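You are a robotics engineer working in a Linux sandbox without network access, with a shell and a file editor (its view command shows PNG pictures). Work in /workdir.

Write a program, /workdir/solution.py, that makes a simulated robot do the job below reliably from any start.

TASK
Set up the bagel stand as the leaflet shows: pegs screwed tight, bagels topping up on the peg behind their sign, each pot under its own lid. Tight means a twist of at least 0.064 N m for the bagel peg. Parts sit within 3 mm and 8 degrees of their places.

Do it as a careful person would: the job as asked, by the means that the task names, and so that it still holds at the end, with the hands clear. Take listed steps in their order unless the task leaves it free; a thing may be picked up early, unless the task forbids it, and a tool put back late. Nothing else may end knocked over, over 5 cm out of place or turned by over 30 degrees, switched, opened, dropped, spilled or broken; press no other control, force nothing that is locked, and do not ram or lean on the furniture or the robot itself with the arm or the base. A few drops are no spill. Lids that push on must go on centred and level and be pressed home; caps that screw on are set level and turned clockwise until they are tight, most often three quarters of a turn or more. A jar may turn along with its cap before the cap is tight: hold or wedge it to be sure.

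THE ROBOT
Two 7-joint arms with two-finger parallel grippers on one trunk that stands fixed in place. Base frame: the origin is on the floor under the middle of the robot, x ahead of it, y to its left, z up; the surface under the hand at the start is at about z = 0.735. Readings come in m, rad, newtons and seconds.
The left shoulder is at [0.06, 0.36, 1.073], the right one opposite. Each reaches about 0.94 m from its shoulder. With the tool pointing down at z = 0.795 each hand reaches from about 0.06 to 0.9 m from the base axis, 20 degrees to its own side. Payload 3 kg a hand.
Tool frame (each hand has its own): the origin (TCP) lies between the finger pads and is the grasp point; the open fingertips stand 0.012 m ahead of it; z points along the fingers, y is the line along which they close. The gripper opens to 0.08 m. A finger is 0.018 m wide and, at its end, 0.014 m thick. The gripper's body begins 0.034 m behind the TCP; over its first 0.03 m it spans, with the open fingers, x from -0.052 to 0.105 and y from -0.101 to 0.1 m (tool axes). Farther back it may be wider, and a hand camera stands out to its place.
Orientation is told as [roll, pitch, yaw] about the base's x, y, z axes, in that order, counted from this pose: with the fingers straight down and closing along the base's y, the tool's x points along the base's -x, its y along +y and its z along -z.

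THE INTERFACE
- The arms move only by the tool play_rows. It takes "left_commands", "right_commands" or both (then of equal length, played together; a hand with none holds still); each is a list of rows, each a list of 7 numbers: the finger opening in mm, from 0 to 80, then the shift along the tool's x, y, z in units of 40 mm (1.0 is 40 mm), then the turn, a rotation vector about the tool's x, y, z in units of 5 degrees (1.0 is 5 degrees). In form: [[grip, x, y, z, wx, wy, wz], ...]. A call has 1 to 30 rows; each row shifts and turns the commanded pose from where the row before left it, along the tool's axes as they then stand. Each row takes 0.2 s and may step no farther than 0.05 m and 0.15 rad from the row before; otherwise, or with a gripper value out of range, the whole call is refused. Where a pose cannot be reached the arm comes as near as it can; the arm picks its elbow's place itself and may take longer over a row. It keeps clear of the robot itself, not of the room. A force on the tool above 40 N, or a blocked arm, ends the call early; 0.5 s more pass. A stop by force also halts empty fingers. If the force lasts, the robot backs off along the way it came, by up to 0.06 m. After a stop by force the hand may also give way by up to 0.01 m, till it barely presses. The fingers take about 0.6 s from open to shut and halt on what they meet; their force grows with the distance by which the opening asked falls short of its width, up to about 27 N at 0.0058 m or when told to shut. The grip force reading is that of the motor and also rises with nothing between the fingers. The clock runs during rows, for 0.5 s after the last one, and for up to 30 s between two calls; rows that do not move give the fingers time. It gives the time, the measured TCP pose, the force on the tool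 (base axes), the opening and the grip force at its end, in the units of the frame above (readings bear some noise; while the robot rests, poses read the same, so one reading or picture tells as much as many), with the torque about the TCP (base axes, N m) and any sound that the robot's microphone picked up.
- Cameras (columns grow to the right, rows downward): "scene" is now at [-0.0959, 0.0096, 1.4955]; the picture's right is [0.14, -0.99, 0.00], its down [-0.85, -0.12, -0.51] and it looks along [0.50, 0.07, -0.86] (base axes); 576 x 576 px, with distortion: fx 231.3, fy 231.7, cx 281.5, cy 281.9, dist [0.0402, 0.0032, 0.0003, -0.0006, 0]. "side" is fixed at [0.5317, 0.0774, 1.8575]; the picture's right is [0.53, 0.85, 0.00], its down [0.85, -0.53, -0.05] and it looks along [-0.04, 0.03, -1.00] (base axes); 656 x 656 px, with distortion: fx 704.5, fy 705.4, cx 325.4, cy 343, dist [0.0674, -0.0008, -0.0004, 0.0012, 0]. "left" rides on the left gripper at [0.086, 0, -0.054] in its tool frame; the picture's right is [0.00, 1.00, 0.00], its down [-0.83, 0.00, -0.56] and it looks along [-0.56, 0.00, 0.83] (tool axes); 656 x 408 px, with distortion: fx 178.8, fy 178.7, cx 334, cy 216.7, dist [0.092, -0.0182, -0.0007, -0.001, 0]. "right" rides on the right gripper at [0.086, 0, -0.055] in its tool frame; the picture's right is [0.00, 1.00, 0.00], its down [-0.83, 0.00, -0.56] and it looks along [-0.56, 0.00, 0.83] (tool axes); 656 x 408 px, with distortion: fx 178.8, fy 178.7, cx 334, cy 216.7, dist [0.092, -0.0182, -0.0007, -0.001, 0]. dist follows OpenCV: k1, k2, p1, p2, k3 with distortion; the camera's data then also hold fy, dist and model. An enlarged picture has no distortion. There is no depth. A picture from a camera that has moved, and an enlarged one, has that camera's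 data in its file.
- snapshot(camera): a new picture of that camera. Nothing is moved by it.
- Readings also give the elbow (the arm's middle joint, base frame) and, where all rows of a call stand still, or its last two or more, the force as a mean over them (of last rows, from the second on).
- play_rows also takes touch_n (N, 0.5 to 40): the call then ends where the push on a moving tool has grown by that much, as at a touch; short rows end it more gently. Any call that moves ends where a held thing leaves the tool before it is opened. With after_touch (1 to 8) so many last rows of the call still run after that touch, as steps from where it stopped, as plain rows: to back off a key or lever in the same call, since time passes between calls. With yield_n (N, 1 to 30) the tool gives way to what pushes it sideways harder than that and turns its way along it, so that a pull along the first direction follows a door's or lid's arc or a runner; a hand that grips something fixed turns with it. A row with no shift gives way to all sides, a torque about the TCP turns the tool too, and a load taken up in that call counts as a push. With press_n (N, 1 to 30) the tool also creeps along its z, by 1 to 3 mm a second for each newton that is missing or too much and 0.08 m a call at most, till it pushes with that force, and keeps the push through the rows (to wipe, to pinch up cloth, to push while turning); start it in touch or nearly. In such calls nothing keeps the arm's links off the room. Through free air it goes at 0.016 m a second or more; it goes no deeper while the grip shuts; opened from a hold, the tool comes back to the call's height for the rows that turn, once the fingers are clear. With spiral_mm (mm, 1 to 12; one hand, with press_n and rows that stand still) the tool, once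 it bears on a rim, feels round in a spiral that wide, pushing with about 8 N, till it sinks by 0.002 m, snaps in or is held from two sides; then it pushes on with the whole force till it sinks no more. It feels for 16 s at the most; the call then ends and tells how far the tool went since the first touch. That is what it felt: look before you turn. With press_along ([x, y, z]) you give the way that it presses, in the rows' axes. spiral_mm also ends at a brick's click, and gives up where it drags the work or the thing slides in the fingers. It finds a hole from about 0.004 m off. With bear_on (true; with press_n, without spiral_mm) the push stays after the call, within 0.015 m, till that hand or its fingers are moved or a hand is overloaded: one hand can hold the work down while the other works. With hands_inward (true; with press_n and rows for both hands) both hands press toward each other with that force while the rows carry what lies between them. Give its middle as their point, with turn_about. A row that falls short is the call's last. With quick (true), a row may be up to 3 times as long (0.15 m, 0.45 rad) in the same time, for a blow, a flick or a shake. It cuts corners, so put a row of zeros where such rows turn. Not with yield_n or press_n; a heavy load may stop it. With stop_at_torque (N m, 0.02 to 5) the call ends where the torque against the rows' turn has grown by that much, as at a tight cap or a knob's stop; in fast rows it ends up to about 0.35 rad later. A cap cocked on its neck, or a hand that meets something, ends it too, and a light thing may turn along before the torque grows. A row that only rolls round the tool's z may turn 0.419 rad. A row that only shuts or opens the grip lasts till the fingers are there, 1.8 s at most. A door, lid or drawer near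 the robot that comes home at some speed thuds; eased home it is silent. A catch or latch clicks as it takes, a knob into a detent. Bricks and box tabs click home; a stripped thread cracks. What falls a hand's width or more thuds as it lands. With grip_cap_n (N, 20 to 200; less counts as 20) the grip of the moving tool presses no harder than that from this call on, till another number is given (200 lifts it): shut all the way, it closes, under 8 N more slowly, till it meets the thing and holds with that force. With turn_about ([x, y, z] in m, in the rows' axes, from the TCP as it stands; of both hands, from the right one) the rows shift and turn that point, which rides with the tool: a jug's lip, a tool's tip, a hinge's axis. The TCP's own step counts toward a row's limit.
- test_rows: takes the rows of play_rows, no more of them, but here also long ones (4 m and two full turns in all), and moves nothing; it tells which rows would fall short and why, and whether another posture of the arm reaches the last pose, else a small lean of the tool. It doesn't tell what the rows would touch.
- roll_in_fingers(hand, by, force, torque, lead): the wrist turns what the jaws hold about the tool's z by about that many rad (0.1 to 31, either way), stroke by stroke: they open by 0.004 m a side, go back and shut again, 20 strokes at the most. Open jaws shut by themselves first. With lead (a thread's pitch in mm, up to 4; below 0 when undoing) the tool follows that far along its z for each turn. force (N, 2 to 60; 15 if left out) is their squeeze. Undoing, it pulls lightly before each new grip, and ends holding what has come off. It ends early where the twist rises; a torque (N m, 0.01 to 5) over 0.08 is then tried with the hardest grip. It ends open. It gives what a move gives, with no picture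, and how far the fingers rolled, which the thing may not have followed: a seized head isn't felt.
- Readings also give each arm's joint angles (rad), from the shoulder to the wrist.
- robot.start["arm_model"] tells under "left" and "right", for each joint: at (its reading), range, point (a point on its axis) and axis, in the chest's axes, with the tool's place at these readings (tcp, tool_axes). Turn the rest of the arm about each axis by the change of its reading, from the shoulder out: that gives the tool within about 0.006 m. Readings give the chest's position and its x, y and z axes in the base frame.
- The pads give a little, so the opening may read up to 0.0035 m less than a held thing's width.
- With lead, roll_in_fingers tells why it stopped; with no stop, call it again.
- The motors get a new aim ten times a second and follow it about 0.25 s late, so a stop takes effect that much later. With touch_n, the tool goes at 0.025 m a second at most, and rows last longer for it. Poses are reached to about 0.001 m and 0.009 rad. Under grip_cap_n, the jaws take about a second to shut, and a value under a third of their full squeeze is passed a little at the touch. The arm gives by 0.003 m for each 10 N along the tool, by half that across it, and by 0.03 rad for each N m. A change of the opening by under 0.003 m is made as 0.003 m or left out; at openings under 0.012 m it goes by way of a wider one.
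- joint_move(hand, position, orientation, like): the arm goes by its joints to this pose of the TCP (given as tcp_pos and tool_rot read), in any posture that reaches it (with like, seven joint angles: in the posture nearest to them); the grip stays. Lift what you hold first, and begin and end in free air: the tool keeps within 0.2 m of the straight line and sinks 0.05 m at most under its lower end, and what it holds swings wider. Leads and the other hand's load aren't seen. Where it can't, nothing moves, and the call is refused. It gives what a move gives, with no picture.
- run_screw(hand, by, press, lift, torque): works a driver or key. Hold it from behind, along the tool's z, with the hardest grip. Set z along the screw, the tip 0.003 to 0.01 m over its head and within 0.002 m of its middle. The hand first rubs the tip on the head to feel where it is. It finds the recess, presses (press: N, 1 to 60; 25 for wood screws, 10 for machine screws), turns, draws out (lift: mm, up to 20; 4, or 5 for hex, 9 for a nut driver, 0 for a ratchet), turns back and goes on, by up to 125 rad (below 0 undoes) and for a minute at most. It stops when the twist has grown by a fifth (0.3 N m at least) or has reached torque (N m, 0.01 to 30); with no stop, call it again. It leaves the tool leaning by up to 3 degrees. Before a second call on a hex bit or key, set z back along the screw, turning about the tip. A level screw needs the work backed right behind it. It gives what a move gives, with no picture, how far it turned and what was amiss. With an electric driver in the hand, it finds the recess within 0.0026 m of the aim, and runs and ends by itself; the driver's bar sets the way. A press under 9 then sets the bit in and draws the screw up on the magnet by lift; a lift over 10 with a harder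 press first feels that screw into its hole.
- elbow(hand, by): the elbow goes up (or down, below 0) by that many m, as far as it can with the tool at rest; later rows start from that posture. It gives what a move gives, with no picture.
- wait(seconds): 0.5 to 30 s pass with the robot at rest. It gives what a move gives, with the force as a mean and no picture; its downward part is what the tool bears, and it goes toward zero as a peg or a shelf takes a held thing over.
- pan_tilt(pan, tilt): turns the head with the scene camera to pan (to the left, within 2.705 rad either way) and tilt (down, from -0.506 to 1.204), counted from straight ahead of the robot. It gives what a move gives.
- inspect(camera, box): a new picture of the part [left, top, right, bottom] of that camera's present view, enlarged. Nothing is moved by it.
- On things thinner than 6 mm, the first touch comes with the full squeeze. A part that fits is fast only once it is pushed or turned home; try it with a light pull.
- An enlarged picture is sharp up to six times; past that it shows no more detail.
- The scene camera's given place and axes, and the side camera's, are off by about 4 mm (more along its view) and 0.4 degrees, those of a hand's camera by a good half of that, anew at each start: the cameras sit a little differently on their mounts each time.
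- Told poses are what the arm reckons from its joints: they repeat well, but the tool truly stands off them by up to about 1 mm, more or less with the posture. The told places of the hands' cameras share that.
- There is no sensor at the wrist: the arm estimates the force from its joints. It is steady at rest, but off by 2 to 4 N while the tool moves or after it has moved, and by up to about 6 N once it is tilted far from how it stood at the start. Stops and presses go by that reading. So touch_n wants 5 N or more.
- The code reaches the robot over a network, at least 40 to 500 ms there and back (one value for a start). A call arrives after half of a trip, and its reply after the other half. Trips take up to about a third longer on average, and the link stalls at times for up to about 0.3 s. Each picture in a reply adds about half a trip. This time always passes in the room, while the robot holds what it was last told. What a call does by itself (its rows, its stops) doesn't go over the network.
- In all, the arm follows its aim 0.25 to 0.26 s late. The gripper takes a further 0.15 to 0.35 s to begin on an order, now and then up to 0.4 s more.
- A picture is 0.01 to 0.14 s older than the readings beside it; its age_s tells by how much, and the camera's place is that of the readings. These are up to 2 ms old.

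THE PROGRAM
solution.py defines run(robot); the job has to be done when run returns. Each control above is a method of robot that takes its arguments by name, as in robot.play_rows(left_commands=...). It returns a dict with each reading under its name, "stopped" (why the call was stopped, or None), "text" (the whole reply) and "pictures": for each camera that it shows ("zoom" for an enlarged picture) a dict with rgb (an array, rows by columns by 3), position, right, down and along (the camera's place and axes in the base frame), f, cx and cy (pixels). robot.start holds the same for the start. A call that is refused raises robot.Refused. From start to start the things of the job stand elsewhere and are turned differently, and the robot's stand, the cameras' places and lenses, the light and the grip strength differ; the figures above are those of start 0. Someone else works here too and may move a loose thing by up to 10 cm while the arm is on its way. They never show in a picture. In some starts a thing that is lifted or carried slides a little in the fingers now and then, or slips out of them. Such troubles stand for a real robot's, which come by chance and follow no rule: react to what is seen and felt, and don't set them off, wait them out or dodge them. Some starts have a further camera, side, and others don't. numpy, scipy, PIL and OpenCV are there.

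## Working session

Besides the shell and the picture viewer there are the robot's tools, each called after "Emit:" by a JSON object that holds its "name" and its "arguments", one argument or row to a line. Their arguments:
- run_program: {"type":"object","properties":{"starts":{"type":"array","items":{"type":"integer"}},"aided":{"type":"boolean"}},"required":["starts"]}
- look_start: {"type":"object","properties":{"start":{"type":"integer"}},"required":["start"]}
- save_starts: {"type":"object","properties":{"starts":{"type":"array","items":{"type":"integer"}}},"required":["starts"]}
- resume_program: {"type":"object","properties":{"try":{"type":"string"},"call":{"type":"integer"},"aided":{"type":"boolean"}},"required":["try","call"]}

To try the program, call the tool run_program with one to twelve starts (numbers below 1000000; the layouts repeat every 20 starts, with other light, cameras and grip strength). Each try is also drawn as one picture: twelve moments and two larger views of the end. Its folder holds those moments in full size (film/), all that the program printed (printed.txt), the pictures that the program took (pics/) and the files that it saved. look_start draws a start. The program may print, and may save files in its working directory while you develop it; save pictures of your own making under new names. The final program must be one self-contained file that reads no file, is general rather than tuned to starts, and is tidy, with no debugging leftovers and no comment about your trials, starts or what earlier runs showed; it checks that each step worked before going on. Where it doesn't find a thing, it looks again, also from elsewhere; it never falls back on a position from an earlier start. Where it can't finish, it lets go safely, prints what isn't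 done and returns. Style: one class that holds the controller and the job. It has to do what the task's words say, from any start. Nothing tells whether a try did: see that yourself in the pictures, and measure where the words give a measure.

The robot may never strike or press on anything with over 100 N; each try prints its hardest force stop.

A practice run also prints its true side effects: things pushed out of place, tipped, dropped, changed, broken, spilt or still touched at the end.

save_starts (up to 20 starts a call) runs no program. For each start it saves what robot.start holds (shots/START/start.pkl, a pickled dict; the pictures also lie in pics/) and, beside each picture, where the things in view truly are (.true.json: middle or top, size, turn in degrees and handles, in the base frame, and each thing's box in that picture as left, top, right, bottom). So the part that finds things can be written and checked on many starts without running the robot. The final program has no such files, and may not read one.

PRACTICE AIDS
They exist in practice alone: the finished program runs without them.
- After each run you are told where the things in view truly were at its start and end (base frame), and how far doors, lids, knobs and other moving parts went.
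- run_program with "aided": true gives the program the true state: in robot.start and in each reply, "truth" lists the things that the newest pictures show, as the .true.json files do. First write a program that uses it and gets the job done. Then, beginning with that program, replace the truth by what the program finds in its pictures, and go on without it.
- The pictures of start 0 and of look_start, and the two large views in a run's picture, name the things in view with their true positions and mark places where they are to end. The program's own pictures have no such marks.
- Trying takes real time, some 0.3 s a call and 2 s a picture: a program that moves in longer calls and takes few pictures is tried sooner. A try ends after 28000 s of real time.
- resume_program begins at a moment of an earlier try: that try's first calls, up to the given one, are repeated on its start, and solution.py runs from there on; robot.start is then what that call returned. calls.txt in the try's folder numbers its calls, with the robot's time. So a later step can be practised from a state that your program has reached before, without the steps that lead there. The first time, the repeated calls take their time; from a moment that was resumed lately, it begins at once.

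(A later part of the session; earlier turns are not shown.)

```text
right t 34.3 err [-0.3 -0.5 -0.3] [ 0.    0.   -0.23] F [0.8, -1.2, -1.1] w 0.0472 44.5 q [0.155, 0.337, 0.155, 2.391, -0.127, 0.421, 0.422] []
REL move 34.3 [ -1.   1. -14.] 0 -75.0 0.0472 44.5 None None
right t 35.6 err [-0.9  0.   0.5] [ 0.   -0.06  0.23] F [0.9, -0.5, -1.8] w 0.0472 45.3 q [0.129, 0.136, 0.197, 2.4, -0.047, 0.607, 0.36] []
REL move 35.6 [ -1.   1. -14.] 0 -75.0 0.0472 45.3 None None
right t 37.5 err [ 0.5  0.6 -0.8] [ 0.   -0.06  0.23] F [1.3, -0.4, 0.1] w 0.0472 45.0 q [0.396, 0.29, 0.311, 2.19, -0.141, 0.677, 0.801] []
REL move 37.5 [ -1.   0. -14.] 0 -75.0 0.0472 45.0 None None
right t 39.4 err [-0.6 -0.7 -0.1] [-0.06  0.23 -0.23] F [0.3, -0.2, -1.5] w 0.0472 45.0 q [0.134, 0.14, 0.19, 2.395, -0.045, 0.614, 0.363] []
REL move 39.4 [ -0.   1. -14.] 0 -75.0 0.0472 45.0 None None
right t 40.9 err [-0.2  0.6  1.1] [-0.11 -0.17 -0.23] F [0.3, -1.2, 0.4] w 0.0472 45.2 q [0.194, 0.48, 0.108, 2.356, -0.175, 0.311, 0.461] []
REL move 40.9 [ -1.   0. -14.] 0 -75.0 0.0472 45.2 None None
REL open 42.1 [ -1.   0. -15.] 0 -75.0 0.0581 0.0 None None
right t 43.4 err [-0.4  0.1  0.5] [-0.11 -0.29  0.29] F [0.0, -0.7, -0.4] w 0.0581 0.1 q [0.145, 0.23, 0.178, 2.405, -0.091, 0.506, 0.391] []
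right t 45.0 err [0.5 0.  0. ] [ 0.34  0.23 -0.17] F [1.1, 0.4, 0.6] w 0.0581 0.0 q [0.162, 0.487, 0.136, 2.353, -0.19, 0.311, 0.468] []
REL shut 46.7 [  0.   0. -14.] 0 -75.0 0.0472 44.9 None None
right t 47.8 err [ 0.   0.1 -0.1] [-0.23  0.   -0.23] F [0.6, -0.4, -0.1] w 0.0472 45.3 q [0.136, 0.339, 0.176, 2.391, -0.15, 0.421, 0.443] []
REL move 47.8 [  0.   1. -14.] 0 -75.0 0.0472 45.3 None None
right t 49.1 err [0.5 0.3 0.2] [-0.11 -0.    0.29] F [0.2, -0.9, -0.2] w 0.0472 45.3 q [0.105, 0.14, 0.222, 2.395, -0.058, 0.611, 0.367] []
REL move 49.1 [  1.   1. -14.] 0 -75.0 0.0472 45.3 None None
right t 51.0 err [-0.5 -0.2  0.7] [0.17 0.11 0.23] F [0.4, -2.2, 0.8] w 0.0472 44.4 q [0.374, 0.284, 0.335, 2.194, -0.143, 0.681, 0.805] []
REL move 51.0 [  1.   0. -14.] 0 -75.0 0.0472 44.4 None None
right t 52.9 err [-0.8 -0.2 -0.2] [-0.   -0.06 -0.23] F [0.2, 0.4, -0.3] w 0.0472 45.2 q [0.113, 0.138, 0.213, 2.4, -0.054, 0.606, 0.372] []
REL move 52.9 [  1.   0. -14.] 0 -75.0 0.0472 45.2 None None
right t 54.5 err [ 0.4  0.7 -0.2] [-0.11 -0.06 -0.23] F [0.5, 0.4, 0.8] w 0.0472 44.4 q [0.182, 0.483, 0.122, 2.356, -0.194, 0.309, 0.478] []
REL move 54.5 [  1.   0. -14.] 0 -75.0 0.0472 44.4 None None
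REL open 55.6 [  0.  -0. -15.] 0 -75.0 0.0581 0.1 None None

start 23: the program ran to its end; ended at 61 s after 38 calls; force stops 0; side effects: none; picture: runs/006_start23/film.png
truly, at the start (base frame, m): bagel board middle [0.632, 0.279, 0.751], turned -12.0 degrees; sesame bagel middle [0.666, 0.598, 0.752], turned -101.0 degrees; sesame bagel middle [0.596, 0.701, 0.752], turned -31.0 degrees; sesame bagel middle [0.736, 0.495, 0.752], turned 39.0 degrees; sesame sign middle [0.74, 0.003, 0.752], turned -82.0 degrees; poppy bagel middle [0.769, 0.667, 0.752], turned -76.0 degrees; poppy bagel middle [0.58, 0.615, 0.752], turned -6.0 degrees; poppy bagel middle [0.649, 0.511, 0.752], turned 64.0 degrees; poppy sign middle [0.67, -0.175, 0.752], turned -72.0 degrees; onion bagel middle [0.563, 0.528, 0.752], turned -51.0 degrees; onion bagel middle [0.683, 0.684, 0.752], turned 19.0 degrees; onion bagel middle [0.752, 0.581, 0.752], turned 89.0 degrees; onion sign middle [0.57, 0.072, 0.752], turned -70.0 degrees; blue spread pot middle [0.62, -0.067, 0.752], turned -85.0 degrees; blue pot lid middle [0.5, 0.071, 0.748], turned -86.0 degrees; green spread pot middle [0.624, 0.013, 0.752], turned -87.0 degrees
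truly, at the end (base frame, m): bagel board middle [0.632, 0.279, 0.751], turned -12.0 degrees; sesame bagel middle [0.666, 0.598, 0.752], turned -101.0 degrees; sesame bagel middle [0.596, 0.701, 0.752], turned -31.0 degrees; sesame bagel middle [0.736, 0.495, 0.752], turned 39.0 degrees; sesame sign middle [0.74, 0.003, 0.752], turned -82.0 degrees; poppy bagel middle [0.769, 0.667, 0.752], turned -76.0 degrees; poppy bagel middle [0.58, 0.615, 0.752], turned -6.0 degrees; poppy bagel middle [0.649, 0.511, 0.752], turned 64.0 degrees; poppy sign middle [0.67, -0.175, 0.752], turned -72.0 degrees; onion bagel middle [0.563, 0.528, 0.752], turned -51.0 degrees; onion bagel middle [0.683, 0.684, 0.752], turned 19.0 degrees; onion bagel middle [0.752, 0.581, 0.752], turned 89.0 degrees; onion sign middle [0.57, 0.072, 0.752], turned -70.0 degrees; blue spread pot middle [0.619, -0.065, 0.752], turned -84.0 degrees; blue pot lid middle [0.5, 0.071, 0.748], turned -86.0 degrees; green spread pot middle [0.624, 0.013, 0.752], turned -87.0 degrees
20.7 None None
right t 38.7 err [-0.5 -0.1  0.4] [0. 0. 0.] F [-0.4, -1.5, -1.2] w 0.0475 20.6 q [0.438, 0.607, 0.047, 1.892, -0.044, 0.642, 0.511] []
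REL move 38.7 [ -1.   0. -14.] 0 -85.0 0.0475 20.6 None None
right t 39.9 err [ 0.5 -0.3 -1.2] [0. 0. 0.] F [0.1, -0.4, -1.2] w 0.0475 20.9 q [0.431, 0.463, 0.056, 1.894, -0.035, 0.787, 0.504] []
REL move 39.9 [ -1.   0. -15.] 0 -85.0 0.0475 20.9 None None
right t 41.9 err [ 0.5 -0.5  0.3] [ 0.   -0.11  0.  ] F [-0.3, -1.7, -1.2] w 0.0475 20.6 q [0.686, 0.684, 0.105, 1.518, -0.082, 0.942, 0.815] []
REL move 41.9 [ -1.   1. -14.] 0 -85.0 0.0475 20.6 None None
right t 43.9 err [-1.2  1.4  0.8] [ 0.11 -0.11  0.11] F [0.2, -1.5, -0.5] w 0.0475 20.7 q [0.428, 0.457, 0.063, 1.897, -0.037, 0.785, 0.508] []
REL move 43.9 [ -1.   1. -15.] 0 -85.0 0.0475 20.7 None None
right t 45.5 err [-0.6 -0.5  0.2] [0.   0.17 0.  ] F [-0.2, -1.9, -1.2] w 0.0475 21.1 q [0.436, 0.723, 0.047, 1.859, -0.056, 0.564, 0.518] []
REL move 45.5 [ -0.   1. -14.] 0 -85.0 0.0475 21.1 None None
REL open 47.0 [ -1.   1. -14.] 0 -85.0 0.0575 0.1 None None
right t 48.4 err [-0.5 -0.4  0. ] [0.11 0.   0.  ] F [0.2, -1.4, -1.1] w 0.0575 0.1 q [0.429, 0.527, 0.058, 1.904, -0.044, 0.71, 0.513] []
right t 50.0 err [0.4 0.6 0.8] [0.11 0.   0.  ] F [-0.9, -1.4, 0.8] w 0.0575 0.1 q [0.438, 0.723, 0.047, 1.861, -0.056, 0.559, 0.52] []
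REL shut 51.4 [ -0.   0. -14.] 0 -85.0 0.0475 20.8 None None
right t 52.6 err [-0.1 -0.1 -1. ] [ 0.23  0.29 -0.12] F [-0.1, -1.7, -1.8] w 0.0475 21.0 q [0.429, 0.609, 0.056, 1.894, -0.044, 0.644, 0.511] []
REL move 52.6 [ -1.   0. -14.] 1 -85.0 0.0475 21.0 None None
right t 54.0 err [-0.2 -0.2  0.6] [-0.29  0.    0.  ] F [0.1, -1.8, -0.4] w 0.0475 20.5 q [0.429, 0.457, 0.059, 1.899, -0.042, 0.789, 0.513] []
REL move 54.0 [ -1.   0. -15.] 0 -85.0 0.0475 20.5 None None
right t 56.1 err [ 0.4  0.6 -0.3] [ 0.11 -0.4  -0.11] F [-0.1, 0.1, -1.3] w 0.0475 21.6 q [0.684, 0.681, 0.108, 1.527, -0.089, 0.932, 0.824] []
REL move 56.1 [ -0.   0. -15.] 1 -85.0 0.0475 21.6 None None
right t 58.2 err [-0.1 -0.2  0.4] [-0.29  0.29  0.  ] F [1.0, -2.7, -0.6] w 0.0475 20.9 q [0.424, 0.461, 0.066, 1.892, -0.044, 0.799, 0.513] []
REL move 58.2 [  0.   0. -14.] 0 -85.0 0.0475 20.9 None None
right t 59.9 err [0.1 0.8 0. ] [ 0.17 -0.11  0.11] F [1.5, -2.3, 0.3] w 0.0475 20.8 q [0.433, 0.721, 0.051, 1.864, -0.059, 0.555, 0.522] []
REL move 59.9 [ -0.   0. -14.] 1 -84.0 0.0475 20.8 None None
REL open 61.2 [ -0.   0. -15.] 0 -84.0 0.0575 0.0 None None

start 24: the program ran to its end; ended at 59 s after 38 calls; force stops 0; side effects: none; picture: runs/006_start24/film.png
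truly, at the start (base frame, m): bagel board middle [0.581, 0.111, 0.751], turned -98.0 degrees; sesame bagel middle [0.585, 0.461, 0.752], turned -72.0 degrees; sesame bagel middle [0.474, 0.518, 0.752], turned -2.0 degrees; sesame bagel middle [0.696, 0.404, 0.752], turned 68.0 degrees; sesame sign middle [0.696, -0.109, 0.752], turned -66.0 degrees; poppy bagel middle [0.642, 0.572, 0.752], turned -47.0 degrees; poppy bagel middle [0.501, 0.434, 0.752], turned 23.0 degrees; poppy bagel middle [0.612, 0.377, 0.752], turned 93.0 degrees; poppy sign middle [0.556, -0.296, 0.752], turned -64.0 degrees; onion bagel middle [0.528, 0.35, 0.752], turned -22.0 degrees; onion bagel middle [0.558, 0.545, 0.752], turned 48.0 degrees; onion bagel middle [0.669, 0.488, 0.752], turned 118.0 degrees; onion sign middle [0.654, -0.125, 0.752], turned -100.0 degrees; blue spread pot middle [0.586, -0.218, 0.752], turned -77.0 degrees; blue pot lid middle [0.453, -0.106, 0.748], turned -80.0 degrees; green spread pot middle [0.544, -0.142, 0.752], turned -98.0 degrees
truly, at the end (base frame, m): bagel board middle [0.581, 0.111, 0.751], turned -98.0 degrees; sesame bagel middle [0.585, 0.461, 0.752], turned -72.0 degrees; sesame bagel middle [0.474, 0.518, 0.752], turned -2.0 degrees; sesame bagel middle [0.696, 0.404, 0.752], turned 68.0 degrees; sesame sign middle [0.696, -0.109, 0.752], turned -66.0 degrees; poppy bagel middle [0.642, 0.572, 0.752], turned -47.0 degrees; poppy bagel middle [0.501, 0.434, 0.752], turned 23.0 degrees; poppy bagel middle [0.612, 0.377, 0.752], turned 93.0 degrees; poppy sign middle [0.556, -0.296, 0.752], turned -64.0 degrees; onion bagel middle [0.528, 0.35, 0.752], turned -22.0 degrees; onion bagel middle [0.558, 0.545, 0.752], turned 48.0 degrees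; onion bagel middle [0.669, 0.488, 0.752], turned 118.0 degrees; onion sign middle [0.654, -0.125, 0.752], turned -100.0 degrees; blue spread pot middle [0.582, -0.218, 0.752], turned -77.0 degrees; blue pot lid middle [0.453, -0.106, 0.748], turned -80.0 degrees; green spread pot middle [0.544, -0.142, 0.752], turned -98.0 degrees
-13.] 0 -77.0 0.047 43.4 None None
right t 36.1 err [ 0.   0.5 -0.2] [-0.17 -0.    0.11] F [1.4, -0.4, 0.0] w 0.047 42.8 q [0.127, 0.421, 0.129, 2.239, -0.12, 0.489, 0.351] []
REL move 36.1 [  0.   1. -13.] 1 -77.0 0.047 42.8 None None
right t 37.3 err [ 0.5  0.  -0.5] [-0.17 -0.    0.11] F [1.0, -1.1, -0.6] w 0.047 43.0 q [0.106, 0.243, 0.157, 2.243, -0.068, 0.661, 0.311] []
REL move 37.3 [  0.   0. -13.] 1 -77.0 0.047 43.0 None None
right t 39.3 err [-0.5 -0.   1.4] [0.11 0.   0.  ] F [1.5, -0.7, -0.3] w 0.047 43.0 q [0.374, 0.347, 0.257, 2.089, -0.129, 0.719, 0.712] []
REL move 39.3 [  1.   0. -13.] 0 -77.0 0.047 43.0 None None
right t 41.1 err [-0.2 -0.3 -0.4] [-0.   -0.11 -0.4 ] F [1.4, 0.1, -2.1] w 0.047 42.9 q [0.11, 0.243, 0.152, 2.246, -0.059, 0.656, 0.312] []
REL move 41.1 [  0.   0. -14.] 0 -77.0 0.047 42.9 None None
right t 42.6 err [-0.9  0.7  0. ] [-0.11  0.17  0.11] F [2.4, -0.6, 0.5] w 0.047 43.0 q [0.122, 0.553, 0.126, 2.208, -0.173, 0.393, 0.386] []
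REL move 42.6 [  1.   0. -13.] 1 -77.0 0.047 43.0 None None
REL open 43.8 [ -0.  -1. -15.] 0 -77.0 0.0579 0.0 None None
right t 45.1 err [ 0.4 -0.7 -0.4] [-0.11  0.17  0.11] F [2.6, -0.2, -2.4] w 0.0579 0.1 q [0.079, 0.328, 0.176, 2.25, -0.106, 0.574, 0.333] []
right t 46.6 err [0.9 1.  0.5] [0.4  0.   0.23] F [0.3, 0.4, -0.3] w 0.0579 0.1 q [0.117, 0.555, 0.127, 2.21, -0.161, 0.384, 0.37] []
REL shut 48.3 [ -1.   0. -15.] 0 -77.0 0.047 43.0 None None
right t 49.4 err [-0.8 -0.4 -0.6] [-0.11  0.   -0.29] F [0.4, -0.5, 0.0] w 0.047 42.5 q [0.105, 0.419, 0.147, 2.248, -0.133, 0.483, 0.363] []
REL move 49.4 [ -1.   0. -14.] 0 -77.0 0.047 42.5 None None
right t 50.8 err [0.  0.2 1. ] [-0.11 -0.17  0.11] F [1.2, -0.2, 0.6] w 0.047 43.5 q [0.08, 0.239, 0.182, 2.25, -0.073, 0.656, 0.314] []
REL move 50.8 [ -1.   1. -15.] 0 -77.0 0.047 43.5 None None
right t 53.4 err [ 1.  -0.8  0.5] [ 0.29 -0.11  0.  ] F [1.1, 0.8, -0.6] w 0.047 42.8 q [0.351, 0.347, 0.276, 2.094, -0.138, 0.712, 0.714] []
REL move 53.4 [ -1.   1. -14.] 0 -77.0 0.047 42.8 None None
right t 56.0 err [-0.4  1.3 -0.4] [-0.4   0.23 -0.29] F [0.6, -0.6, -2.2] w 0.047 43.5 q [0.094, 0.243, 0.171, 2.244, -0.077, 0.665, 0.326] []
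REL move 56.0 [ -1.  -0. -15.] 1 -77.0 0.047 43.5 None None
right t 57.5 err [0.2 0.9 1.1] [-0.11 -0.    0.23] F [0.1, -0.2, -0.3] w 0.047 43.4 q [0.138, 0.55, 0.11, 2.211, -0.155, 0.387, 0.372] []
REL move 57.5 [ -1.   0. -15.] 0 -77.0 0.047 43.4 None None
REL open 58.5 [ -1.   1. -15.] 0 -77.0 0.0579 0.2 None None

start 25: the program ran to its end; ended at 50 s after 38 calls; force stops 0; side effects: none; picture: runs/006_start25/film.png
truly, at the start (base frame, m): bagel board middle [0.562, 0.227, 0.751], turned -19.0 degrees; sesame bagel middle [0.585, 0.596, 0.752], turned -74.0 degrees; sesame bagel middle [0.476, 0.656, 0.752], turned -4.0 degrees; sesame bagel middle [0.694, 0.535, 0.752], turned 66.0 degrees; sesame sign middle [0.593, -0.039, 0.752], turned -84.0 degrees; poppy bagel middle [0.646, 0.705, 0.752], turned -49.0 degrees; poppy bagel middle [0.501, 0.571, 0.752], turned 21.0 degrees; poppy bagel middle [0.61, 0.511, 0.752], turned 91.0 degrees; poppy sign middle [0.709, -0.064, 0.752], turned -91.0 degrees; onion bagel middle [0.525, 0.487, 0.752], turned -24.0 degrees; onion bagel middle [0.561, 0.68, 0.752], turned 46.0 degrees; onion bagel middle [0.67, 0.62, 0.752], turned 116.0 degrees; onion sign middle [0.594, 0.033, 0.752], turned -114.0 degrees; blue spread pot middle [0.538, -0.068, 0.752], turned -83.0 degrees; blue pot lid middle [0.394, 0.03, 0.748], turned -89.0 degrees; green spread pot middle [0.519, 0.022, 0.752], turned -108.0 degrees
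truly, at the end (base frame, m): bagel board middle [0.562, 0.227, 0.751], turned -19.0 degrees; sesame bagel middle [0.585, 0.596, 0.752], turned -74.0 degrees; sesame bagel middle [0.476, 0.656, 0.752], turned -4.0 degrees; sesame bagel middle [0.694, 0.535, 0.752], turned 66.0 degrees; sesame sign middle [0.593, -0.039, 0.752], turned -84.0 degrees; poppy bagel middle [0.646, 0.705, 0.752], turned -49.0 degrees; poppy bagel middle [0.501, 0.571, 0.752], turned 21.0 degrees; poppy bagel middle [0.61, 0.511, 0.752], turned 91.0 degrees; poppy sign middle [0.709, -0.064, 0.752], turned -91.0 degrees; onion bagel middle [0.525, 0.487, 0.752], turned -24.0 degrees; onion bagel middle [0.561, 0.68, 0.752], turned 46.0 degrees; onion bagel middle [0.67, 0.62, 0.752], turned 116.0 degrees; onion sign middle [0.594, 0.033, 0.752], turned -114.0 degrees; blue spread pot middle [0.54, -0.071, 0.752], turned -79.0 degrees; blue pot lid middle [0.394, 0.03, 0.748], turned -89.0 degrees; green spread pot middle [0.519, 0.022, 0.752], turned -108.0 degrees
37.2 None None
right t 30.5 err [ 0.8  0.7 -0.1] [-0.11  0.11  0.  ] F [0.5, -1.1, -1.8] w 0.0473 36.7 q [0.438, 0.456, 0.103, 2.175, -0.094, 0.517, 0.613] []
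REL move 30.5 [  1.  -1. -15.] 1 -83.0 0.0473 36.7 None None
right t 31.7 err [ 0.  -0.3 -0.7] [-0.11  0.11  0.11] F [1.4, 0.8, -0.7] w 0.0473 37.0 q [0.421, 0.283, 0.127, 2.183, -0.058, 0.681, 0.586] []
REL move 31.7 [  1.  -1. -14.] 1 -83.0 0.0473 37.0 None None
right t 33.5 err [-0.2  0.3  0.4] [-0.23  0.    0.  ] F [0.6, 2.1, -0.6] w 0.0473 36.8 q [0.682, 0.518, 0.19, 1.808, -0.131, 0.829, 0.935] []
REL move 33.5 [  1.  -1. -14.] 1 -83.0 0.0473 36.8 None None
right t 35.2 err [-0.5  0.2 -1.1] [ 0.23 -0.11  0.11] F [-0.2, 0.0, 0.1] w 0.0473 37.5 q [0.414, 0.281, 0.133, 2.189, -0.058, 0.672, 0.583] []
REL move 35.2 [  1.  -1. -14.] 0 -83.0 0.0473 37.5 None None
right t 36.5 err [0.5 0.1 0.7] [ 0.23 -0.23  0.12] F [0.0, 1.4, 0.1] w 0.0473 36.8 q [0.445, 0.581, 0.089, 2.15, -0.119, 0.41, 0.627] []
REL move 36.5 [  1.  -1. -15.] 0 -83.0 0.0473 36.8 None None
REL open 37.7 [  1.  -1. -15.] 0 -83.0 0.0582 0.0 None None
right t 38.9 err [ 0.5  0.  -0.6] [ 0.    0.29 -0.4 ] F [-0.6, 1.9, 0.7] w 0.0582 0.1 q [0.419, 0.37, 0.122, 2.178, -0.073, 0.6, 0.599] []
right t 40.2 err [ 0.1  0.  -0.3] [0.   0.   0.11] F [-0.5, -0.1, 1.5] w 0.0582 0.1 q [0.445, 0.586, 0.087, 2.143, -0.117, 0.417, 0.623] []
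REL shut 41.7 [  0.  -1. -14.] 0 -83.0 0.0473 36.9 None None
right t 42.7 err [ 0.  -0.3 -0.9] [-0.    0.11  0.11] F [0.2, 1.7, -0.8] w 0.0473 36.8 q [0.429, 0.457, 0.108, 2.175, -0.096, 0.515, 0.607] []
REL move 42.7 [  0.  -1. -14.] 0 -83.0 0.0473 36.8 None None
right t 43.9 err [0.1 0.  0.7] [-0.    0.11  0.17] F [-1.6, 2.3, -2.3] w 0.0473 36.9 q [0.412, 0.283, 0.131, 2.178, -0.058, 0.684, 0.581] []
REL move 43.9 [ -0.  -1. -14.] 0 -83.0 0.0473 36.9 None None
right t 45.6 err [ 1.7  1.2 -0.5] [-0.23 -0.4  -0.12] F [0.5, -1.1, -0.4] w 0.0471 36.2 q [0.679, 0.525, 0.19, 1.799, -0.14, 0.827, 0.941] []
REL move 45.6 [  0.  -1. -14.] 1 -79.0 0.0471 36.2 None None
right t 47.4 err [-1.1 -0.4 -0.5] [ 0.   0.  -0.4] F [0.2, 3.2, 1.2] w 0.0469 35.4 q [0.41, 0.283, 0.134, 2.183, -0.059, 0.679, 0.592] []
REL move 47.4 [  0.  -1. -14.] 0 -80.0 0.0469 35.4 None None
right t 48.7 err [-0.3  0.1  0.9] [-0.11 -0.    0.11] F [-0.5, 0.4, 1.2] w 0.0469 35.6 q [0.466, 0.579, 0.07, 2.145, -0.096, 0.419, 0.611] []
REL move 48.7 [  0.  -1. -14.] 0 -79.0 0.0469 35.6 None None
REL open 49.7 [  0.  -1. -16.] 0 -79.0 0.0578 0.1 None None

start 26: the program ran to its end; ended at 69 s after 38 calls; force stops 0; side effects: none; picture: runs/006_start26/film.png
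truly, at the start (base frame, m): bagel board middle [0.646, 0.253, 0.751], turned -92.0 degrees; sesame bagel middle [0.626, 0.566, 0.752], turned -89.0 degrees; sesame bagel middle [0.537, 0.652, 0.752], turned -19.0 degrees; sesame bagel middle [0.716, 0.48, 0.752], turned 51.0 degrees; sesame sign middle [0.791, -0.028, 0.752], turned -115.0 degrees; poppy bagel middle [0.712, 0.656, 0.752], turned -64.0 degrees; poppy bagel middle [0.538, 0.564, 0.752], turned 6.0 degrees; poppy bagel middle [0.628, 0.478, 0.752], turned 76.0 degrees; poppy sign middle [0.705, -0.126, 0.752], turned -117.0 degrees; onion bagel middle [0.54, 0.476, 0.752], turned -39.0 degrees; onion bagel middle [0.624, 0.654, 0.752], turned 31.0 degrees; onion bagel middle [0.714, 0.568, 0.752], turned 101.0 degrees; onion sign middle [0.733, 0.049, 0.752], turned -68.0 degrees; blue spread pot middle [0.611, -0.102, 0.752], turned -114.0 degrees; blue pot lid middle [0.488, 0.126, 0.748], turned 84.0 degrees; green spread pot middle [0.618, -0.012, 0.752], turned -98.0 degrees
truly, at the end (base frame, m): bagel board middle [0.646, 0.253, 0.751], turned -92.0 degrees; sesame bagel middle [0.626, 0.566, 0.752], turned -89.0 degrees; sesame bagel middle [0.537, 0.652, 0.752], turned -19.0 degrees; sesame bagel middle [0.716, 0.48, 0.752], turned 51.0 degrees; sesame sign middle [0.791, -0.028, 0.752], turned -115.0 degrees; poppy bagel middle [0.712, 0.656, 0.752], turned -64.0 degrees; poppy bagel middle [0.538, 0.564, 0.752], turned 6.0 degrees; poppy bagel middle [0.628, 0.478, 0.752], turned 76.0 degrees; poppy sign middle [0.705, -0.126, 0.752], turned -117.0 degrees; onion bagel middle [0.54, 0.476, 0.752], turned -39.0 degrees; onion bagel middle [0.624, 0.654, 0.752], turned 31.0 degrees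; onion bagel middle [0.714, 0.568, 0.752], turned 101.0 degrees; onion sign middle [0.733, 0.049, 0.752], turned -68.0 degrees; blue spread pot middle [0.574, -0.057, 0.752], turned -101.0 degrees; blue pot lid middle [0.488, 0.126, 0.748], turned 84.0 degrees; green spread pot middle [0.618, -0.012, 0.752], turned -98.0 degrees
t t 42.9 err [ 0.6  0.1 -0.8] [ 0.11  0.29 -0.06] F [0.1, -1.4, -0.8] w 0.0475 32.0 q [0.332, 0.541, 0.197, 2.033, -0.176, 0.586, 0.651] []
REL move 42.9 [ -1.  -0. -14.] 0 -108.0 0.0475 32.0 None None
right t 44.4 err [-0.6  0.8  0.7] [-0.29 -0.11 -0.  ] F [0.4, -1.7, -1.9] w 0.0475 32.2 q [0.316, 0.375, 0.227, 2.044, -0.131, 0.738, 0.625] []
REL move 44.4 [ -0.   0. -15.] 0 -108.0 0.0475 32.2 None None
right t 46.5 err [ 0.4 -0.8 -0.2] [ 0.   -0.4   0.29] F [-0.2, -1.9, -1.2] w 0.0475 32.1 q [0.604, 0.614, 0.26, 1.662, -0.199, 0.887, 0.939] []
REL move 46.5 [ -0.  -0. -14.] 1 -107.0 0.0475 32.1 None None
right t 49.4 err [-1.   0.5 -1.4] [ 0.12  0.4  -0.4 ] F [0.2, -2.1, 0.0] w 0.0475 32.0 q [0.319, 0.379, 0.222, 2.044, -0.113, 0.735, 0.618] []
REL move 49.4 [  0.   1. -15.] 0 -108.0 0.0475 32.0 None None
right t 51.2 err [ 0.1  0.2 -0.1] [-0.29 -0.11  0.11] F [0.0, -1.7, -1.5] w 0.0475 31.6 q [0.377, 0.654, 0.147, 2.007, -0.201, 0.496, 0.67] []
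REL move 51.2 [ -0.  -0. -14.] 0 -108.0 0.0475 31.6 None None
REL open 52.7 [ -0.  -1. -15.] 0 -108.0 0.0583 0.0 None None
right t 54.2 err [-0.1 -1.3  0.3] [0.11 0.   0.11] F [-0.7, -1.7, -0.2] w 0.0583 0.0 q [0.304, 0.452, 0.23, 2.053, -0.161, 0.653, 0.639] []
right t 56.0 err [ 0.   0.7 -0.7] [0.11 0.11 0.11] F [0.7, -1.2, 0.3] w 0.0583 0.0 q [0.351, 0.661, 0.173, 2.005, -0.22, 0.492, 0.679] []
REL shut 57.8 [  0.   1. -13.] 0 -108.0 0.0475 32.3 None None
right t 59.0 err [-0.4  0.1  0.2] [0.11 0.11 0.11] F [-0.4, -1.6, -1.4] w 0.0475 32.4 q [0.328, 0.536, 0.202, 2.04, -0.185, 0.583, 0.656] []
REL move 59.0 [ -1.  -0. -13.] 0 -108.0 0.0475 32.4 None None
right t 60.5 err [0.1 0.3 0. ] [ 0.11  0.11 -0.4 ] F [-0.5, -0.8, -0.7] w 0.0475 32.2 q [0.304, 0.379, 0.237, 2.042, -0.127, 0.735, 0.625] []
REL move 60.5 [ -0.  -0. -13.] 0 -108.0 0.0475 32.2 None None
right t 63.3 err [-0.2 -0.6 -0.1] [ 0.11 -0.4   0.  ] F [-0.3, -1.9, -0.7] w 0.0472 30.9 q [0.6, 0.614, 0.265, 1.663, -0.202, 0.885, 0.948] []
REL move 63.3 [  0.  -0. -14.] 0 -104.0 0.0472 30.9 None None
right t 65.4 err [0.3 0.9 0.9] [-0.52  0.29  0.29] F [0.3, -0.8, -0.5] w 0.0468 30.5 q [0.319, 0.38, 0.223, 2.033, -0.127, 0.75, 0.616] []
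REL move 65.4 [ -0.   0. -14.] 1 -100.0 0.0468 30.5 None None
right t 67.1 err [0.6 0.  0.5] [ 0.   -0.11  0.11] F [0.4, -1.7, -0.7] w 0.0468 30.2 q [0.367, 0.654, 0.155, 2.007, -0.204, 0.492, 0.67] []
REL move 67.1 [  0.   0. -13.] 0 -101.0 0.0468 30.2 None None
REL open 68.6 [  0.   0. -15.] 0 -101.0 0.058 0.0 None None

start 28: the program ran to its end; ended at 57 s after 38 calls; force stops 0; side effects: none; picture: runs/006_start28/film.png
truly, at the start (base frame, m): bagel board middle [0.431, 0.135, 0.751], turned -108.0 degrees; sesame bagel middle [0.451, 0.464, 0.752], turned -86.0 degrees; sesame bagel middle [0.357, 0.546, 0.752], turned -16.0 degrees; sesame bagel middle [0.545, 0.383, 0.752], turned 54.0 degrees; sesame sign middle [0.474, -0.228, 0.752], turned -93.0 degrees; poppy bagel middle [0.532, 0.558, 0.752], turned -61.0 degrees; poppy bagel middle [0.363, 0.458, 0.752], turned 9.0 degrees; poppy bagel middle [0.457, 0.376, 0.752], turned 79.0 degrees; poppy sign middle [0.602, -0.193, 0.752], turned -13.0 degrees; onion bagel middle [0.369, 0.37, 0.752], turned -36.0 degrees; onion bagel middle [0.444, 0.552, 0.752], turned 34.0 degrees; onion bagel middle [0.538, 0.471, 0.752], turned 104.0 degrees; onion sign middle [0.5, -0.091, 0.752], turned 35.0 degrees; blue spread pot middle [0.411, -0.2, 0.752], turned -85.0 degrees; blue pot lid middle [0.308, -0.122, 0.748], turned -92.0 degrees; green spread pot middle [0.392, -0.104, 0.752], turned -85.0 degrees
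truly, at the end (base frame, m): bagel board middle [0.431, 0.135, 0.751], turned -108.0 degrees; sesame bagel middle [0.451, 0.464, 0.752], turned -86.0 degrees; sesame bagel middle [0.357, 0.546, 0.752], turned -16.0 degrees; sesame bagel middle [0.545, 0.383, 0.752], turned 54.0 degrees; sesame sign middle [0.474, -0.228, 0.752], turned -93.0 degrees; poppy bagel middle [0.532, 0.558, 0.752], turned -61.0 degrees; poppy bagel middle [0.363, 0.458, 0.752], turned 9.0 degrees; poppy bagel middle [0.457, 0.376, 0.752], turned 79.0 degrees; poppy sign middle [0.602, -0.193, 0.752], turned -13.0 degrees; onion bagel middle [0.369, 0.37, 0.752], turned -36.0 degrees; onion bagel middle [0.444, 0.552, 0.752], turned 34.0 degrees; onion bagel middle [0.538, 0.471, 0.752], turned 104.0 degrees; onion sign middle [0.5, -0.091, 0.752], turned 35.0 degrees; blue spread pot middle [0.453, -0.158, 0.752], turned -88.0 degrees; blue pot lid middle [0.308, -0.122, 0.748], turned -92.0 degrees; green spread pot middle [0.392, -0.104, 0.752], turned -85.0 degrees
right t 35.6 err [0.1 0.3 0.3] [-0.    0.11  0.11] F [-0.9, -0.1, -2.4] w 0.0477 28.8 q [0.131, 0.227, 0.316, 2.597, -0.208, 0.337, 0.634] []
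REL move 35.6 [  6.  -0. -14.] 0 -88.0 0.0477 28.8 None None
right t 36.8 err [-0.1  0.7 -0.2] [0.11 0.11 0.11] F [-0.9, -0.4, -1.9] w 0.0477 29.2 q [0.086, -0.019, 0.403, 2.606, 0.017, 0.553, 0.473] []
REL move 36.8 [  5.   0. -14.] 0 -88.0 0.0477 29.2 None None
right t 38.7 err [ 0.2 -0.1 -0.6] [-0.29 -0.29 -0.29] F [-2.0, -2.7, -1.1] w 0.0477 29.1 q [0.349, 0.232, 0.522, 2.304, -0.204, 0.648, 1.028] []
REL move 38.7 [  6.   0. -13.] 1 -89.0 0.0477 29.1 None None
right t 40.7 err [ 0.4 -0.3 -0.4] [0.23 0.23 0.11] F [0.4, 0.8, -1.4] w 0.0477 29.1 q [0.096, -0.017, 0.389, 2.606, 0.023, 0.552, 0.466] []
REL move 40.7 [  6.   0. -14.] 0 -88.0 0.0477 29.1 None None
right t 42.2 err [ 0.7 -0.8 -0.8] [ 0.11 -0.11  0.11] F [-1.4, -0.5, -1.1] w 0.0477 29.0 q [0.223, 0.398, 0.188, 2.557, -0.358, 0.204, 0.747] []
REL move 42.2 [  5.  -0. -13.] 0 -88.0 0.0477 29.0 None None
REL open 43.3 [  6.  -1. -15.] 0 -88.0 0.0577 0.2 None None
right t 44.6 err [-0.7  0.4 -0.1] [-0.11 -0.17  0.11] F [-0.3, -1.0, -1.1] w 0.0577 0.1 q [0.089, 0.11, 0.372, 2.597, -0.103, 0.442, 0.552] []
right t 46.2 err [0.2 0.4 0.2] [ 0.23  0.11 -0.11] F [-0.7, -0.7, 0.2] w 0.0577 0.0 q [0.176, 0.41, 0.222, 2.534, -0.387, 0.222, 0.759] []
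REL shut 48.0 [  0.  -0. -14.] 0 -88.0 0.0477 29.1 None None
right t 49.1 err [-0.1  0.   0. ] [ 0.23  0.11 -0.  ] F [-0.8, -0.5, 0.1] w 0.0477 28.9 q [0.07, 0.241, 0.36, 2.581, -0.241, 0.344, 0.648] []
REL move 49.1 [  0.   0. -14.] 0 -88.0 0.0477 28.9 None None
right t 50.5 err [0.3 0.9 0.1] [-0.23  0.   -0.11] F [-0.2, 0.4, -1.0] w 0.0477 28.5 q [0.026, -0.005, 0.45, 2.587, -0.003, 0.56, 0.482] []
REL move 50.5 [  1.   0. -14.] 0 -88.0 0.0477 28.5 None None
right t 52.4 err [ 0.   0.5 -0.2] [-0.23 -0.11 -0.  ] F [0.2, -1.3, -0.1] w 0.0477 29.5 q [0.302, 0.244, 0.559, 2.29, -0.218, 0.658, 1.019] []
REL move 52.4 [  0.  -1. -14.] 0 -88.0 0.0477 29.5 None None
right t 54.3 err [-0.4 -1.3 -1.1] [ 0.11 -0.11  0.11] F [-0.6, -1.2, -0.5] w 0.0477 29.0 q [0.04, -0.005, 0.433, 2.595, 0.005, 0.55, 0.468] []
REL move 54.3 [  0.   0. -14.] 0 -88.0 0.0477 29.0 None None
right t 56.0 err [-0.4  0.3  0.2] [ 0.11 -0.11  0.  ] F [-1.3, -0.1, -0.3] w 0.0477 29.1 q [0.182, 0.405, 0.218, 2.538, -0.393, 0.222, 0.766] []
REL move 56.0 [  0.  -0. -14.] 0 -88.0 0.0477 29.1 None None
REL open 57.4 [  0.  -1. -15.] 0 -88.0 0.0577 0.0 None None

start 29: the program ran to its end; ended at 31 s after 21 calls; force stops 2, the hardest at 40 N; side effects: bs pot0 is still touched; picture: runs/006_start29/film.png
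truly, at the start (base frame, m): bagel board middle [0.442, 0.248, 0.751], turned 169.0 degrees; sesame bagel middle [0.425, 0.541, 0.752], turned -82.0 degrees; sesame bagel middle [0.326, 0.616, 0.752], turned -12.0 degrees; sesame bagel middle [0.524, 0.465, 0.752], turned 58.0 degrees; sesame sign middle [0.495, -0.07, 0.752], turned 5.0 degrees; poppy bagel middle [0.501, 0.64, 0.752], turned -57.0 degrees; poppy bagel middle [0.338, 0.529, 0.752], turned 13.0 degrees; poppy bagel middle [0.437, 0.453, 0.752], turned 83.0 degrees; poppy sign middle [0.413, -0.209, 0.752], turned -144.0 degrees; onion bagel middle [0.35, 0.442, 0.752], turned -32.0 degrees; onion bagel middle [0.413, 0.628, 0.752], turned 38.0 degrees; onion bagel middle [0.512, 0.552, 0.752], turned 108.0 degrees; onion sign middle [0.469, -0.016, 0.752], turned -102.0 degrees; blue spread pot middle [0.401, -0.139, 0.752], turned -76.0 degrees; blue pot lid middle [0.411, -0.015, 0.748], turned -69.0 degrees; green spread pot middle [0.505, 0.066, 0.752], turned 28.0 degrees
truly, at the end (base frame, m): bagel board middle [0.442, 0.248, 0.751], turned 169.0 degrees; sesame bagel middle [0.425, 0.541, 0.752], turned -82.0 degrees; sesame bagel middle [0.326, 0.616, 0.752], turned -12.0 degrees; sesame bagel middle [0.524, 0.465, 0.752], turned 58.0 degrees; sesame sign middle [0.495, -0.07, 0.752], turned 5.0 degrees; poppy bagel middle [0.501, 0.64, 0.752], turned -57.0 degrees; poppy bagel middle [0.338, 0.529, 0.752], turned 13.0 degrees; poppy bagel middle [0.437, 0.453, 0.752], turned 83.0 degrees; poppy sign middle [0.413, -0.209, 0.752], turned -144.0 degrees; onion bagel middle [0.35, 0.442, 0.752], turned -32.0 degrees; onion bagel middle [0.413, 0.628, 0.752], turned 38.0 degrees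; onion bagel middle [0.512, 0.552, 0.752], turned 108.0 degrees; onion sign middle [0.469, -0.016, 0.752], turned -102.0 degrees; blue spread pot middle [0.427, -0.113, 0.753], turned -51.0 degrees; blue pot lid middle [0.411, -0.015, 0.748], turned -69.0 degrees; green spread pot middle [0.505, 0.066, 0.752], turned 28.0 degrees
 -0.   -0. -178.] 0 -76.0 0.08 0.0 None None
right t 17.4 err [ 0.  -0.9  0.7] [-0.23  0.23 -0.52] F [-0.7, 0.6, 0.9] w 0.058 0.0 q [0.328, 0.024, 0.243, 2.707, -0.014, 0.417, 0.592] []
STOP stopped in row 4 (right hand): the force on the tool passed its limit at 40 N (the readings are from after the stop); the commanded pose is now the measured one
right t 19.2 err [ 1.6  1.8 15.4] [0.8  0.   0.29] F [-0.4, 1.9, 3.2] w 0.0583 0.6 q [0.365, 0.302, 0.161, 2.667, -0.204, 0.173, 0.714] []
REL shut 20.7 [ 24.  24. -28.] 7 -51.0 0.0 18.9 None None
right t 21.6 err [-0.1 -0.2 -1.2] [-0.11  0.17 -0.11] F [0.9, 0.7, -0.7] w 0.0 18.9 q [0.318, 0.166, 0.229, 2.697, -0.133, 0.29, 0.672] []
REL move 21.6 [ 25.  24. -67.] 0 -51.0 0.0 18.9 None None
right t 22.9 err [ 0.3 -0.1  0.9] [0. 0. 0.] F [0.1, -0.2, 0.3] w 0.0 19.0 q [0.304, -0.101, 0.281, 2.704, 0.056, 0.536, 0.534] []
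REL move 22.9 [  25.   24. -149.] 0 -51.0 0.0 19.0 None None
right t 24.9 err [-0.3 -0.3 -0.1] [-0.23  0.   -0.11] F [0.2, -0.4, 0.9] w 0.0 18.9 q [0.51, 0.183, 0.45, 2.353, -0.14, 0.63, 1.068] []
REL move 24.9 [  75. -176. -148.] 0 -51.0 0.0 18.9 None None
right t 27.6 err [ 0.2  1.  -1.9] [0.34 0.   0.06] F [0.4, 0.8, 2.1] w 0.0 19.0 q [0.291, -0.093, 0.293, 2.704, 0.061, 0.525, 0.531] []
REL move 27.6 [  25.   23. -146.] 0 -51.0 0.0 19.0 None None
STOP stopped in row 4 (right hand): the force on the tool passed its limit at 40 N (the readings are from after the stop); the commanded pose is now the measured one
right t 29.3 err [ 0.5  0.6 14.6] [ 0.17  0.4  -0.  ] F [0.2, -1.1, 5.3] w 0.0097 0.1 q [0.34, 0.298, 0.176, 2.665, -0.243, 0.192, 0.749] []
REL move 29.3 [ 24.  29. -30.] 0 -51.0 0.0097 0.1 stopped in row 4 (right hand): the force on the tool passed its limit at 40 N (the readings are from after the stop); the commanded pose is now the measured one None
   >> stopped in row 4 (right hand): the force on the tool passed its limit at 40 N (the readings are from after the stop); the commanded pose is now the measured one | time: 29.3 ; right_tcp_pos: [0.4015, -0.1384, 0.7816] ; right_tool_rot: [0.003, 0.007, 0.0] ; right_force: [0.2, -1.1, 5.3] ; right_torque: [0.16, -0.04, 0.05] ; right_gripper_width: 0.0097 ; right_gripper_force: 0.1 ; stops so far: 2, the hardest at 40 N ; stopped in row 4 (right hand): the force on the tool passed its limit at 40 N (the readings are from after the stop); the commanded pose is now the measured one
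REL lost 31.0 [ 26.  25. -29.] 2 -51.0 0.0 0.6 None None

start 30: the program ran to its end; ended at 55 s after 38 calls; force stops 0; side effects: none; picture: runs/006_start30/film.png
truly, at the start (base frame, m): bagel board middle [0.664, 0.143, 0.751], turned 173.0 degrees; sesame bagel middle [0.671, 0.469, 0.752], turned -100.0 degrees; sesame bagel middle [0.599, 0.57, 0.752], turned -30.0 degrees; sesame bagel middle [0.743, 0.367, 0.752], turned 40.0 degrees; sesame sign middle [0.745, -0.185, 0.752], turned 144.0 degrees; poppy bagel middle [0.773, 0.541, 0.752], turned -75.0 degrees; poppy bagel middle [0.585, 0.483, 0.752], turned -5.0 degrees; poppy bagel middle [0.657, 0.382, 0.752], turned 65.0 degrees; poppy sign middle [0.818, -0.16, 0.752], turned -116.0 degrees; onion bagel middle [0.57, 0.397, 0.752], turned -50.0 degrees; onion bagel middle [0.686, 0.556, 0.752], turned 20.0 degrees; onion bagel middle [0.758, 0.454, 0.752], turned 90.0 degrees; onion sign middle [0.699, -0.1, 0.752], turned 35.0 degrees; blue spread pot middle [0.601, -0.22, 0.752], turned -83.0 degrees; blue pot lid middle [0.564, -0.063, 0.748], turned 50.0 degrees; green spread pot middle [0.667, -0.032, 0.752], turned -112.0 degrees
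truly, at the end (base frame, m): bagel board middle [0.664, 0.143, 0.751], turned 173.0 degrees; sesame bagel middle [0.671, 0.469, 0.752], turned -100.0 degrees; sesame bagel middle [0.599, 0.57, 0.752], turned -30.0 degrees; sesame bagel middle [0.743, 0.367, 0.752], turned 40.0 degrees; sesame sign middle [0.745, -0.185, 0.752], turned 144.0 degrees; poppy bagel middle [0.773, 0.541, 0.752], turned -75.0 degrees; poppy bagel middle [0.585, 0.483, 0.752], turned -5.0 degrees; poppy bagel middle [0.657, 0.382, 0.752], turned 65.0 degrees; poppy sign middle [0.818, -0.16, 0.752], turned -116.0 degrees; onion bagel middle [0.57, 0.397, 0.752], turned -50.0 degrees; onion bagel middle [0.686, 0.556, 0.752], turned 20.0 degrees; onion bagel middle [0.758, 0.454, 0.752], turned 90.0 degrees; onion sign middle [0.699, -0.1, 0.752], turned 35.0 degrees; blue spread pot middle [0.602, -0.22, 0.752], turned -83.0 degrees; blue pot lid middle [0.564, -0.063, 0.748], turned 50.0 degrees; green spread pot middle [0.667, -0.032, 0.752], turned -112.0 degrees

right t 35.0 err [0.3 0.4 0.2] [-0.11  0.23 -0.11] F [-1.4, 0.6, -0.6] w 0.0472 26.8 q [0.201, 0.452, 0.049, 2.176, -0.044, 0.518, 0.283] []
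REL move 35.0 [ -0.  -0. -14.] 0 -83.0 0.0472 26.8 None None
right t 36.2 err [ 0.  -1.5 -0.4] [ 0.52 -0.11  0.12] F [-1.9, -0.2, -0.1] w 0.0472 26.8 q [0.185, 0.278, 0.063, 2.19, -0.014, 0.672, 0.255] []
REL move 36.2 [  0.   1. -15.] 1 -83.0 0.0472 26.8 None None
right t 38.0 err [-0.4  0.7 -0.5] [ 0.   -0.23  0.29] F [-0.2, -0.7, 0.0] w 0.0472 27.1 q [0.454, 0.375, 0.157, 2.04, -0.089, 0.73, 0.66] []
REL move 38.0 [ -1.   0. -14.] 0 -83.0 0.0472 27.1 None None
right t 39.8 err [-0.6 -0.3  0.8] [-0.52  0.17 -0.23] F [-0.1, 0.6, -0.7] w 0.0472 26.7 q [0.194, 0.278, 0.059, 2.182, -0.038, 0.688, 0.283] []
REL move 39.8 [ -0.   0. -14.] 0 -83.0 0.0472 26.7 None None
right t 41.2 err [0.2 0.6 0.4] [0.   0.   0.23] F [-1.2, -0.6, -1.3] w 0.0472 26.9 q [0.204, 0.578, 0.042, 2.149, -0.058, 0.415, 0.29] []
REL move 41.2 [ -0.   0. -14.] 0 -83.0 0.0472 26.9 None None
REL open 42.2 [  0.   1. -15.] 0 -83.0 0.0583 0.1 None None
right t 43.4 err [-0.4  0.5  0.1] [-0.   -0.23 -0.34] F [-0.5, -0.2, -0.4] w 0.0583 0.0 q [0.195, 0.361, 0.058, 2.19, -0.04, 0.588, 0.288] []
right t 44.8 err [ 0.2 -1.   0. ] [-0.06  0.23  0.17] F [-2.0, -0.3, 1.2] w 0.0583 0.1 q [0.202, 0.583, 0.042, 2.145, -0.059, 0.421, 0.29] []
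REL shut 46.5 [  0.  -0. -15.] 0 -83.0 0.0472 27.2 None None
right t 47.5 err [-0.2  0.7 -0.8] [-0.23  0.17  0.11] F [-1.1, 0.0, -1.3] w 0.0472 26.6 q [0.201, 0.454, 0.051, 2.175, -0.051, 0.517, 0.288] []
REL move 47.5 [  0.   0. -15.] 0 -83.0 0.0472 26.6 None None
right t 48.7 err [-0.6 -1.6  0.5] [ 0.4  -0.17  0.12] F [-0.1, 0.2, -1.1] w 0.0472 27.1 q [0.182, 0.276, 0.068, 2.19, -0.021, 0.674, 0.26] []
REL move 48.7 [ -0.   1. -14.] 1 -83.0 0.0472 27.1 None None
right t 50.5 err [ 1.1 -0.2 -1.1] [ 0.06 -0.23  0.  ] F [-0.2, -0.8, -0.3] w 0.0472 28.0 q [0.449, 0.38, 0.161, 2.035, -0.089, 0.73, 0.663] []
REL move 50.5 [ -0.   0. -15.] 1 -83.0 0.0472 28.0 None None
right t 52.3 err [-0.5  0.8  0.9] [ 0.    0.23 -0.34] F [-0.3, 1.2, -0.5] w 0.0472 27.2 q [0.187, 0.279, 0.068, 2.182, -0.028, 0.686, 0.279] []
REL move 52.3 [ -1.   0. -15.] 0 -83.0 0.0472 27.2 None None
right t 53.7 err [ 0.4 -0.1  0.3] [-0.17 -0.    0.17] F [-0.8, 0.4, 0.5] w 0.0475 27.1 q [0.202, 0.581, 0.044, 2.145, -0.066, 0.417, 0.297] []
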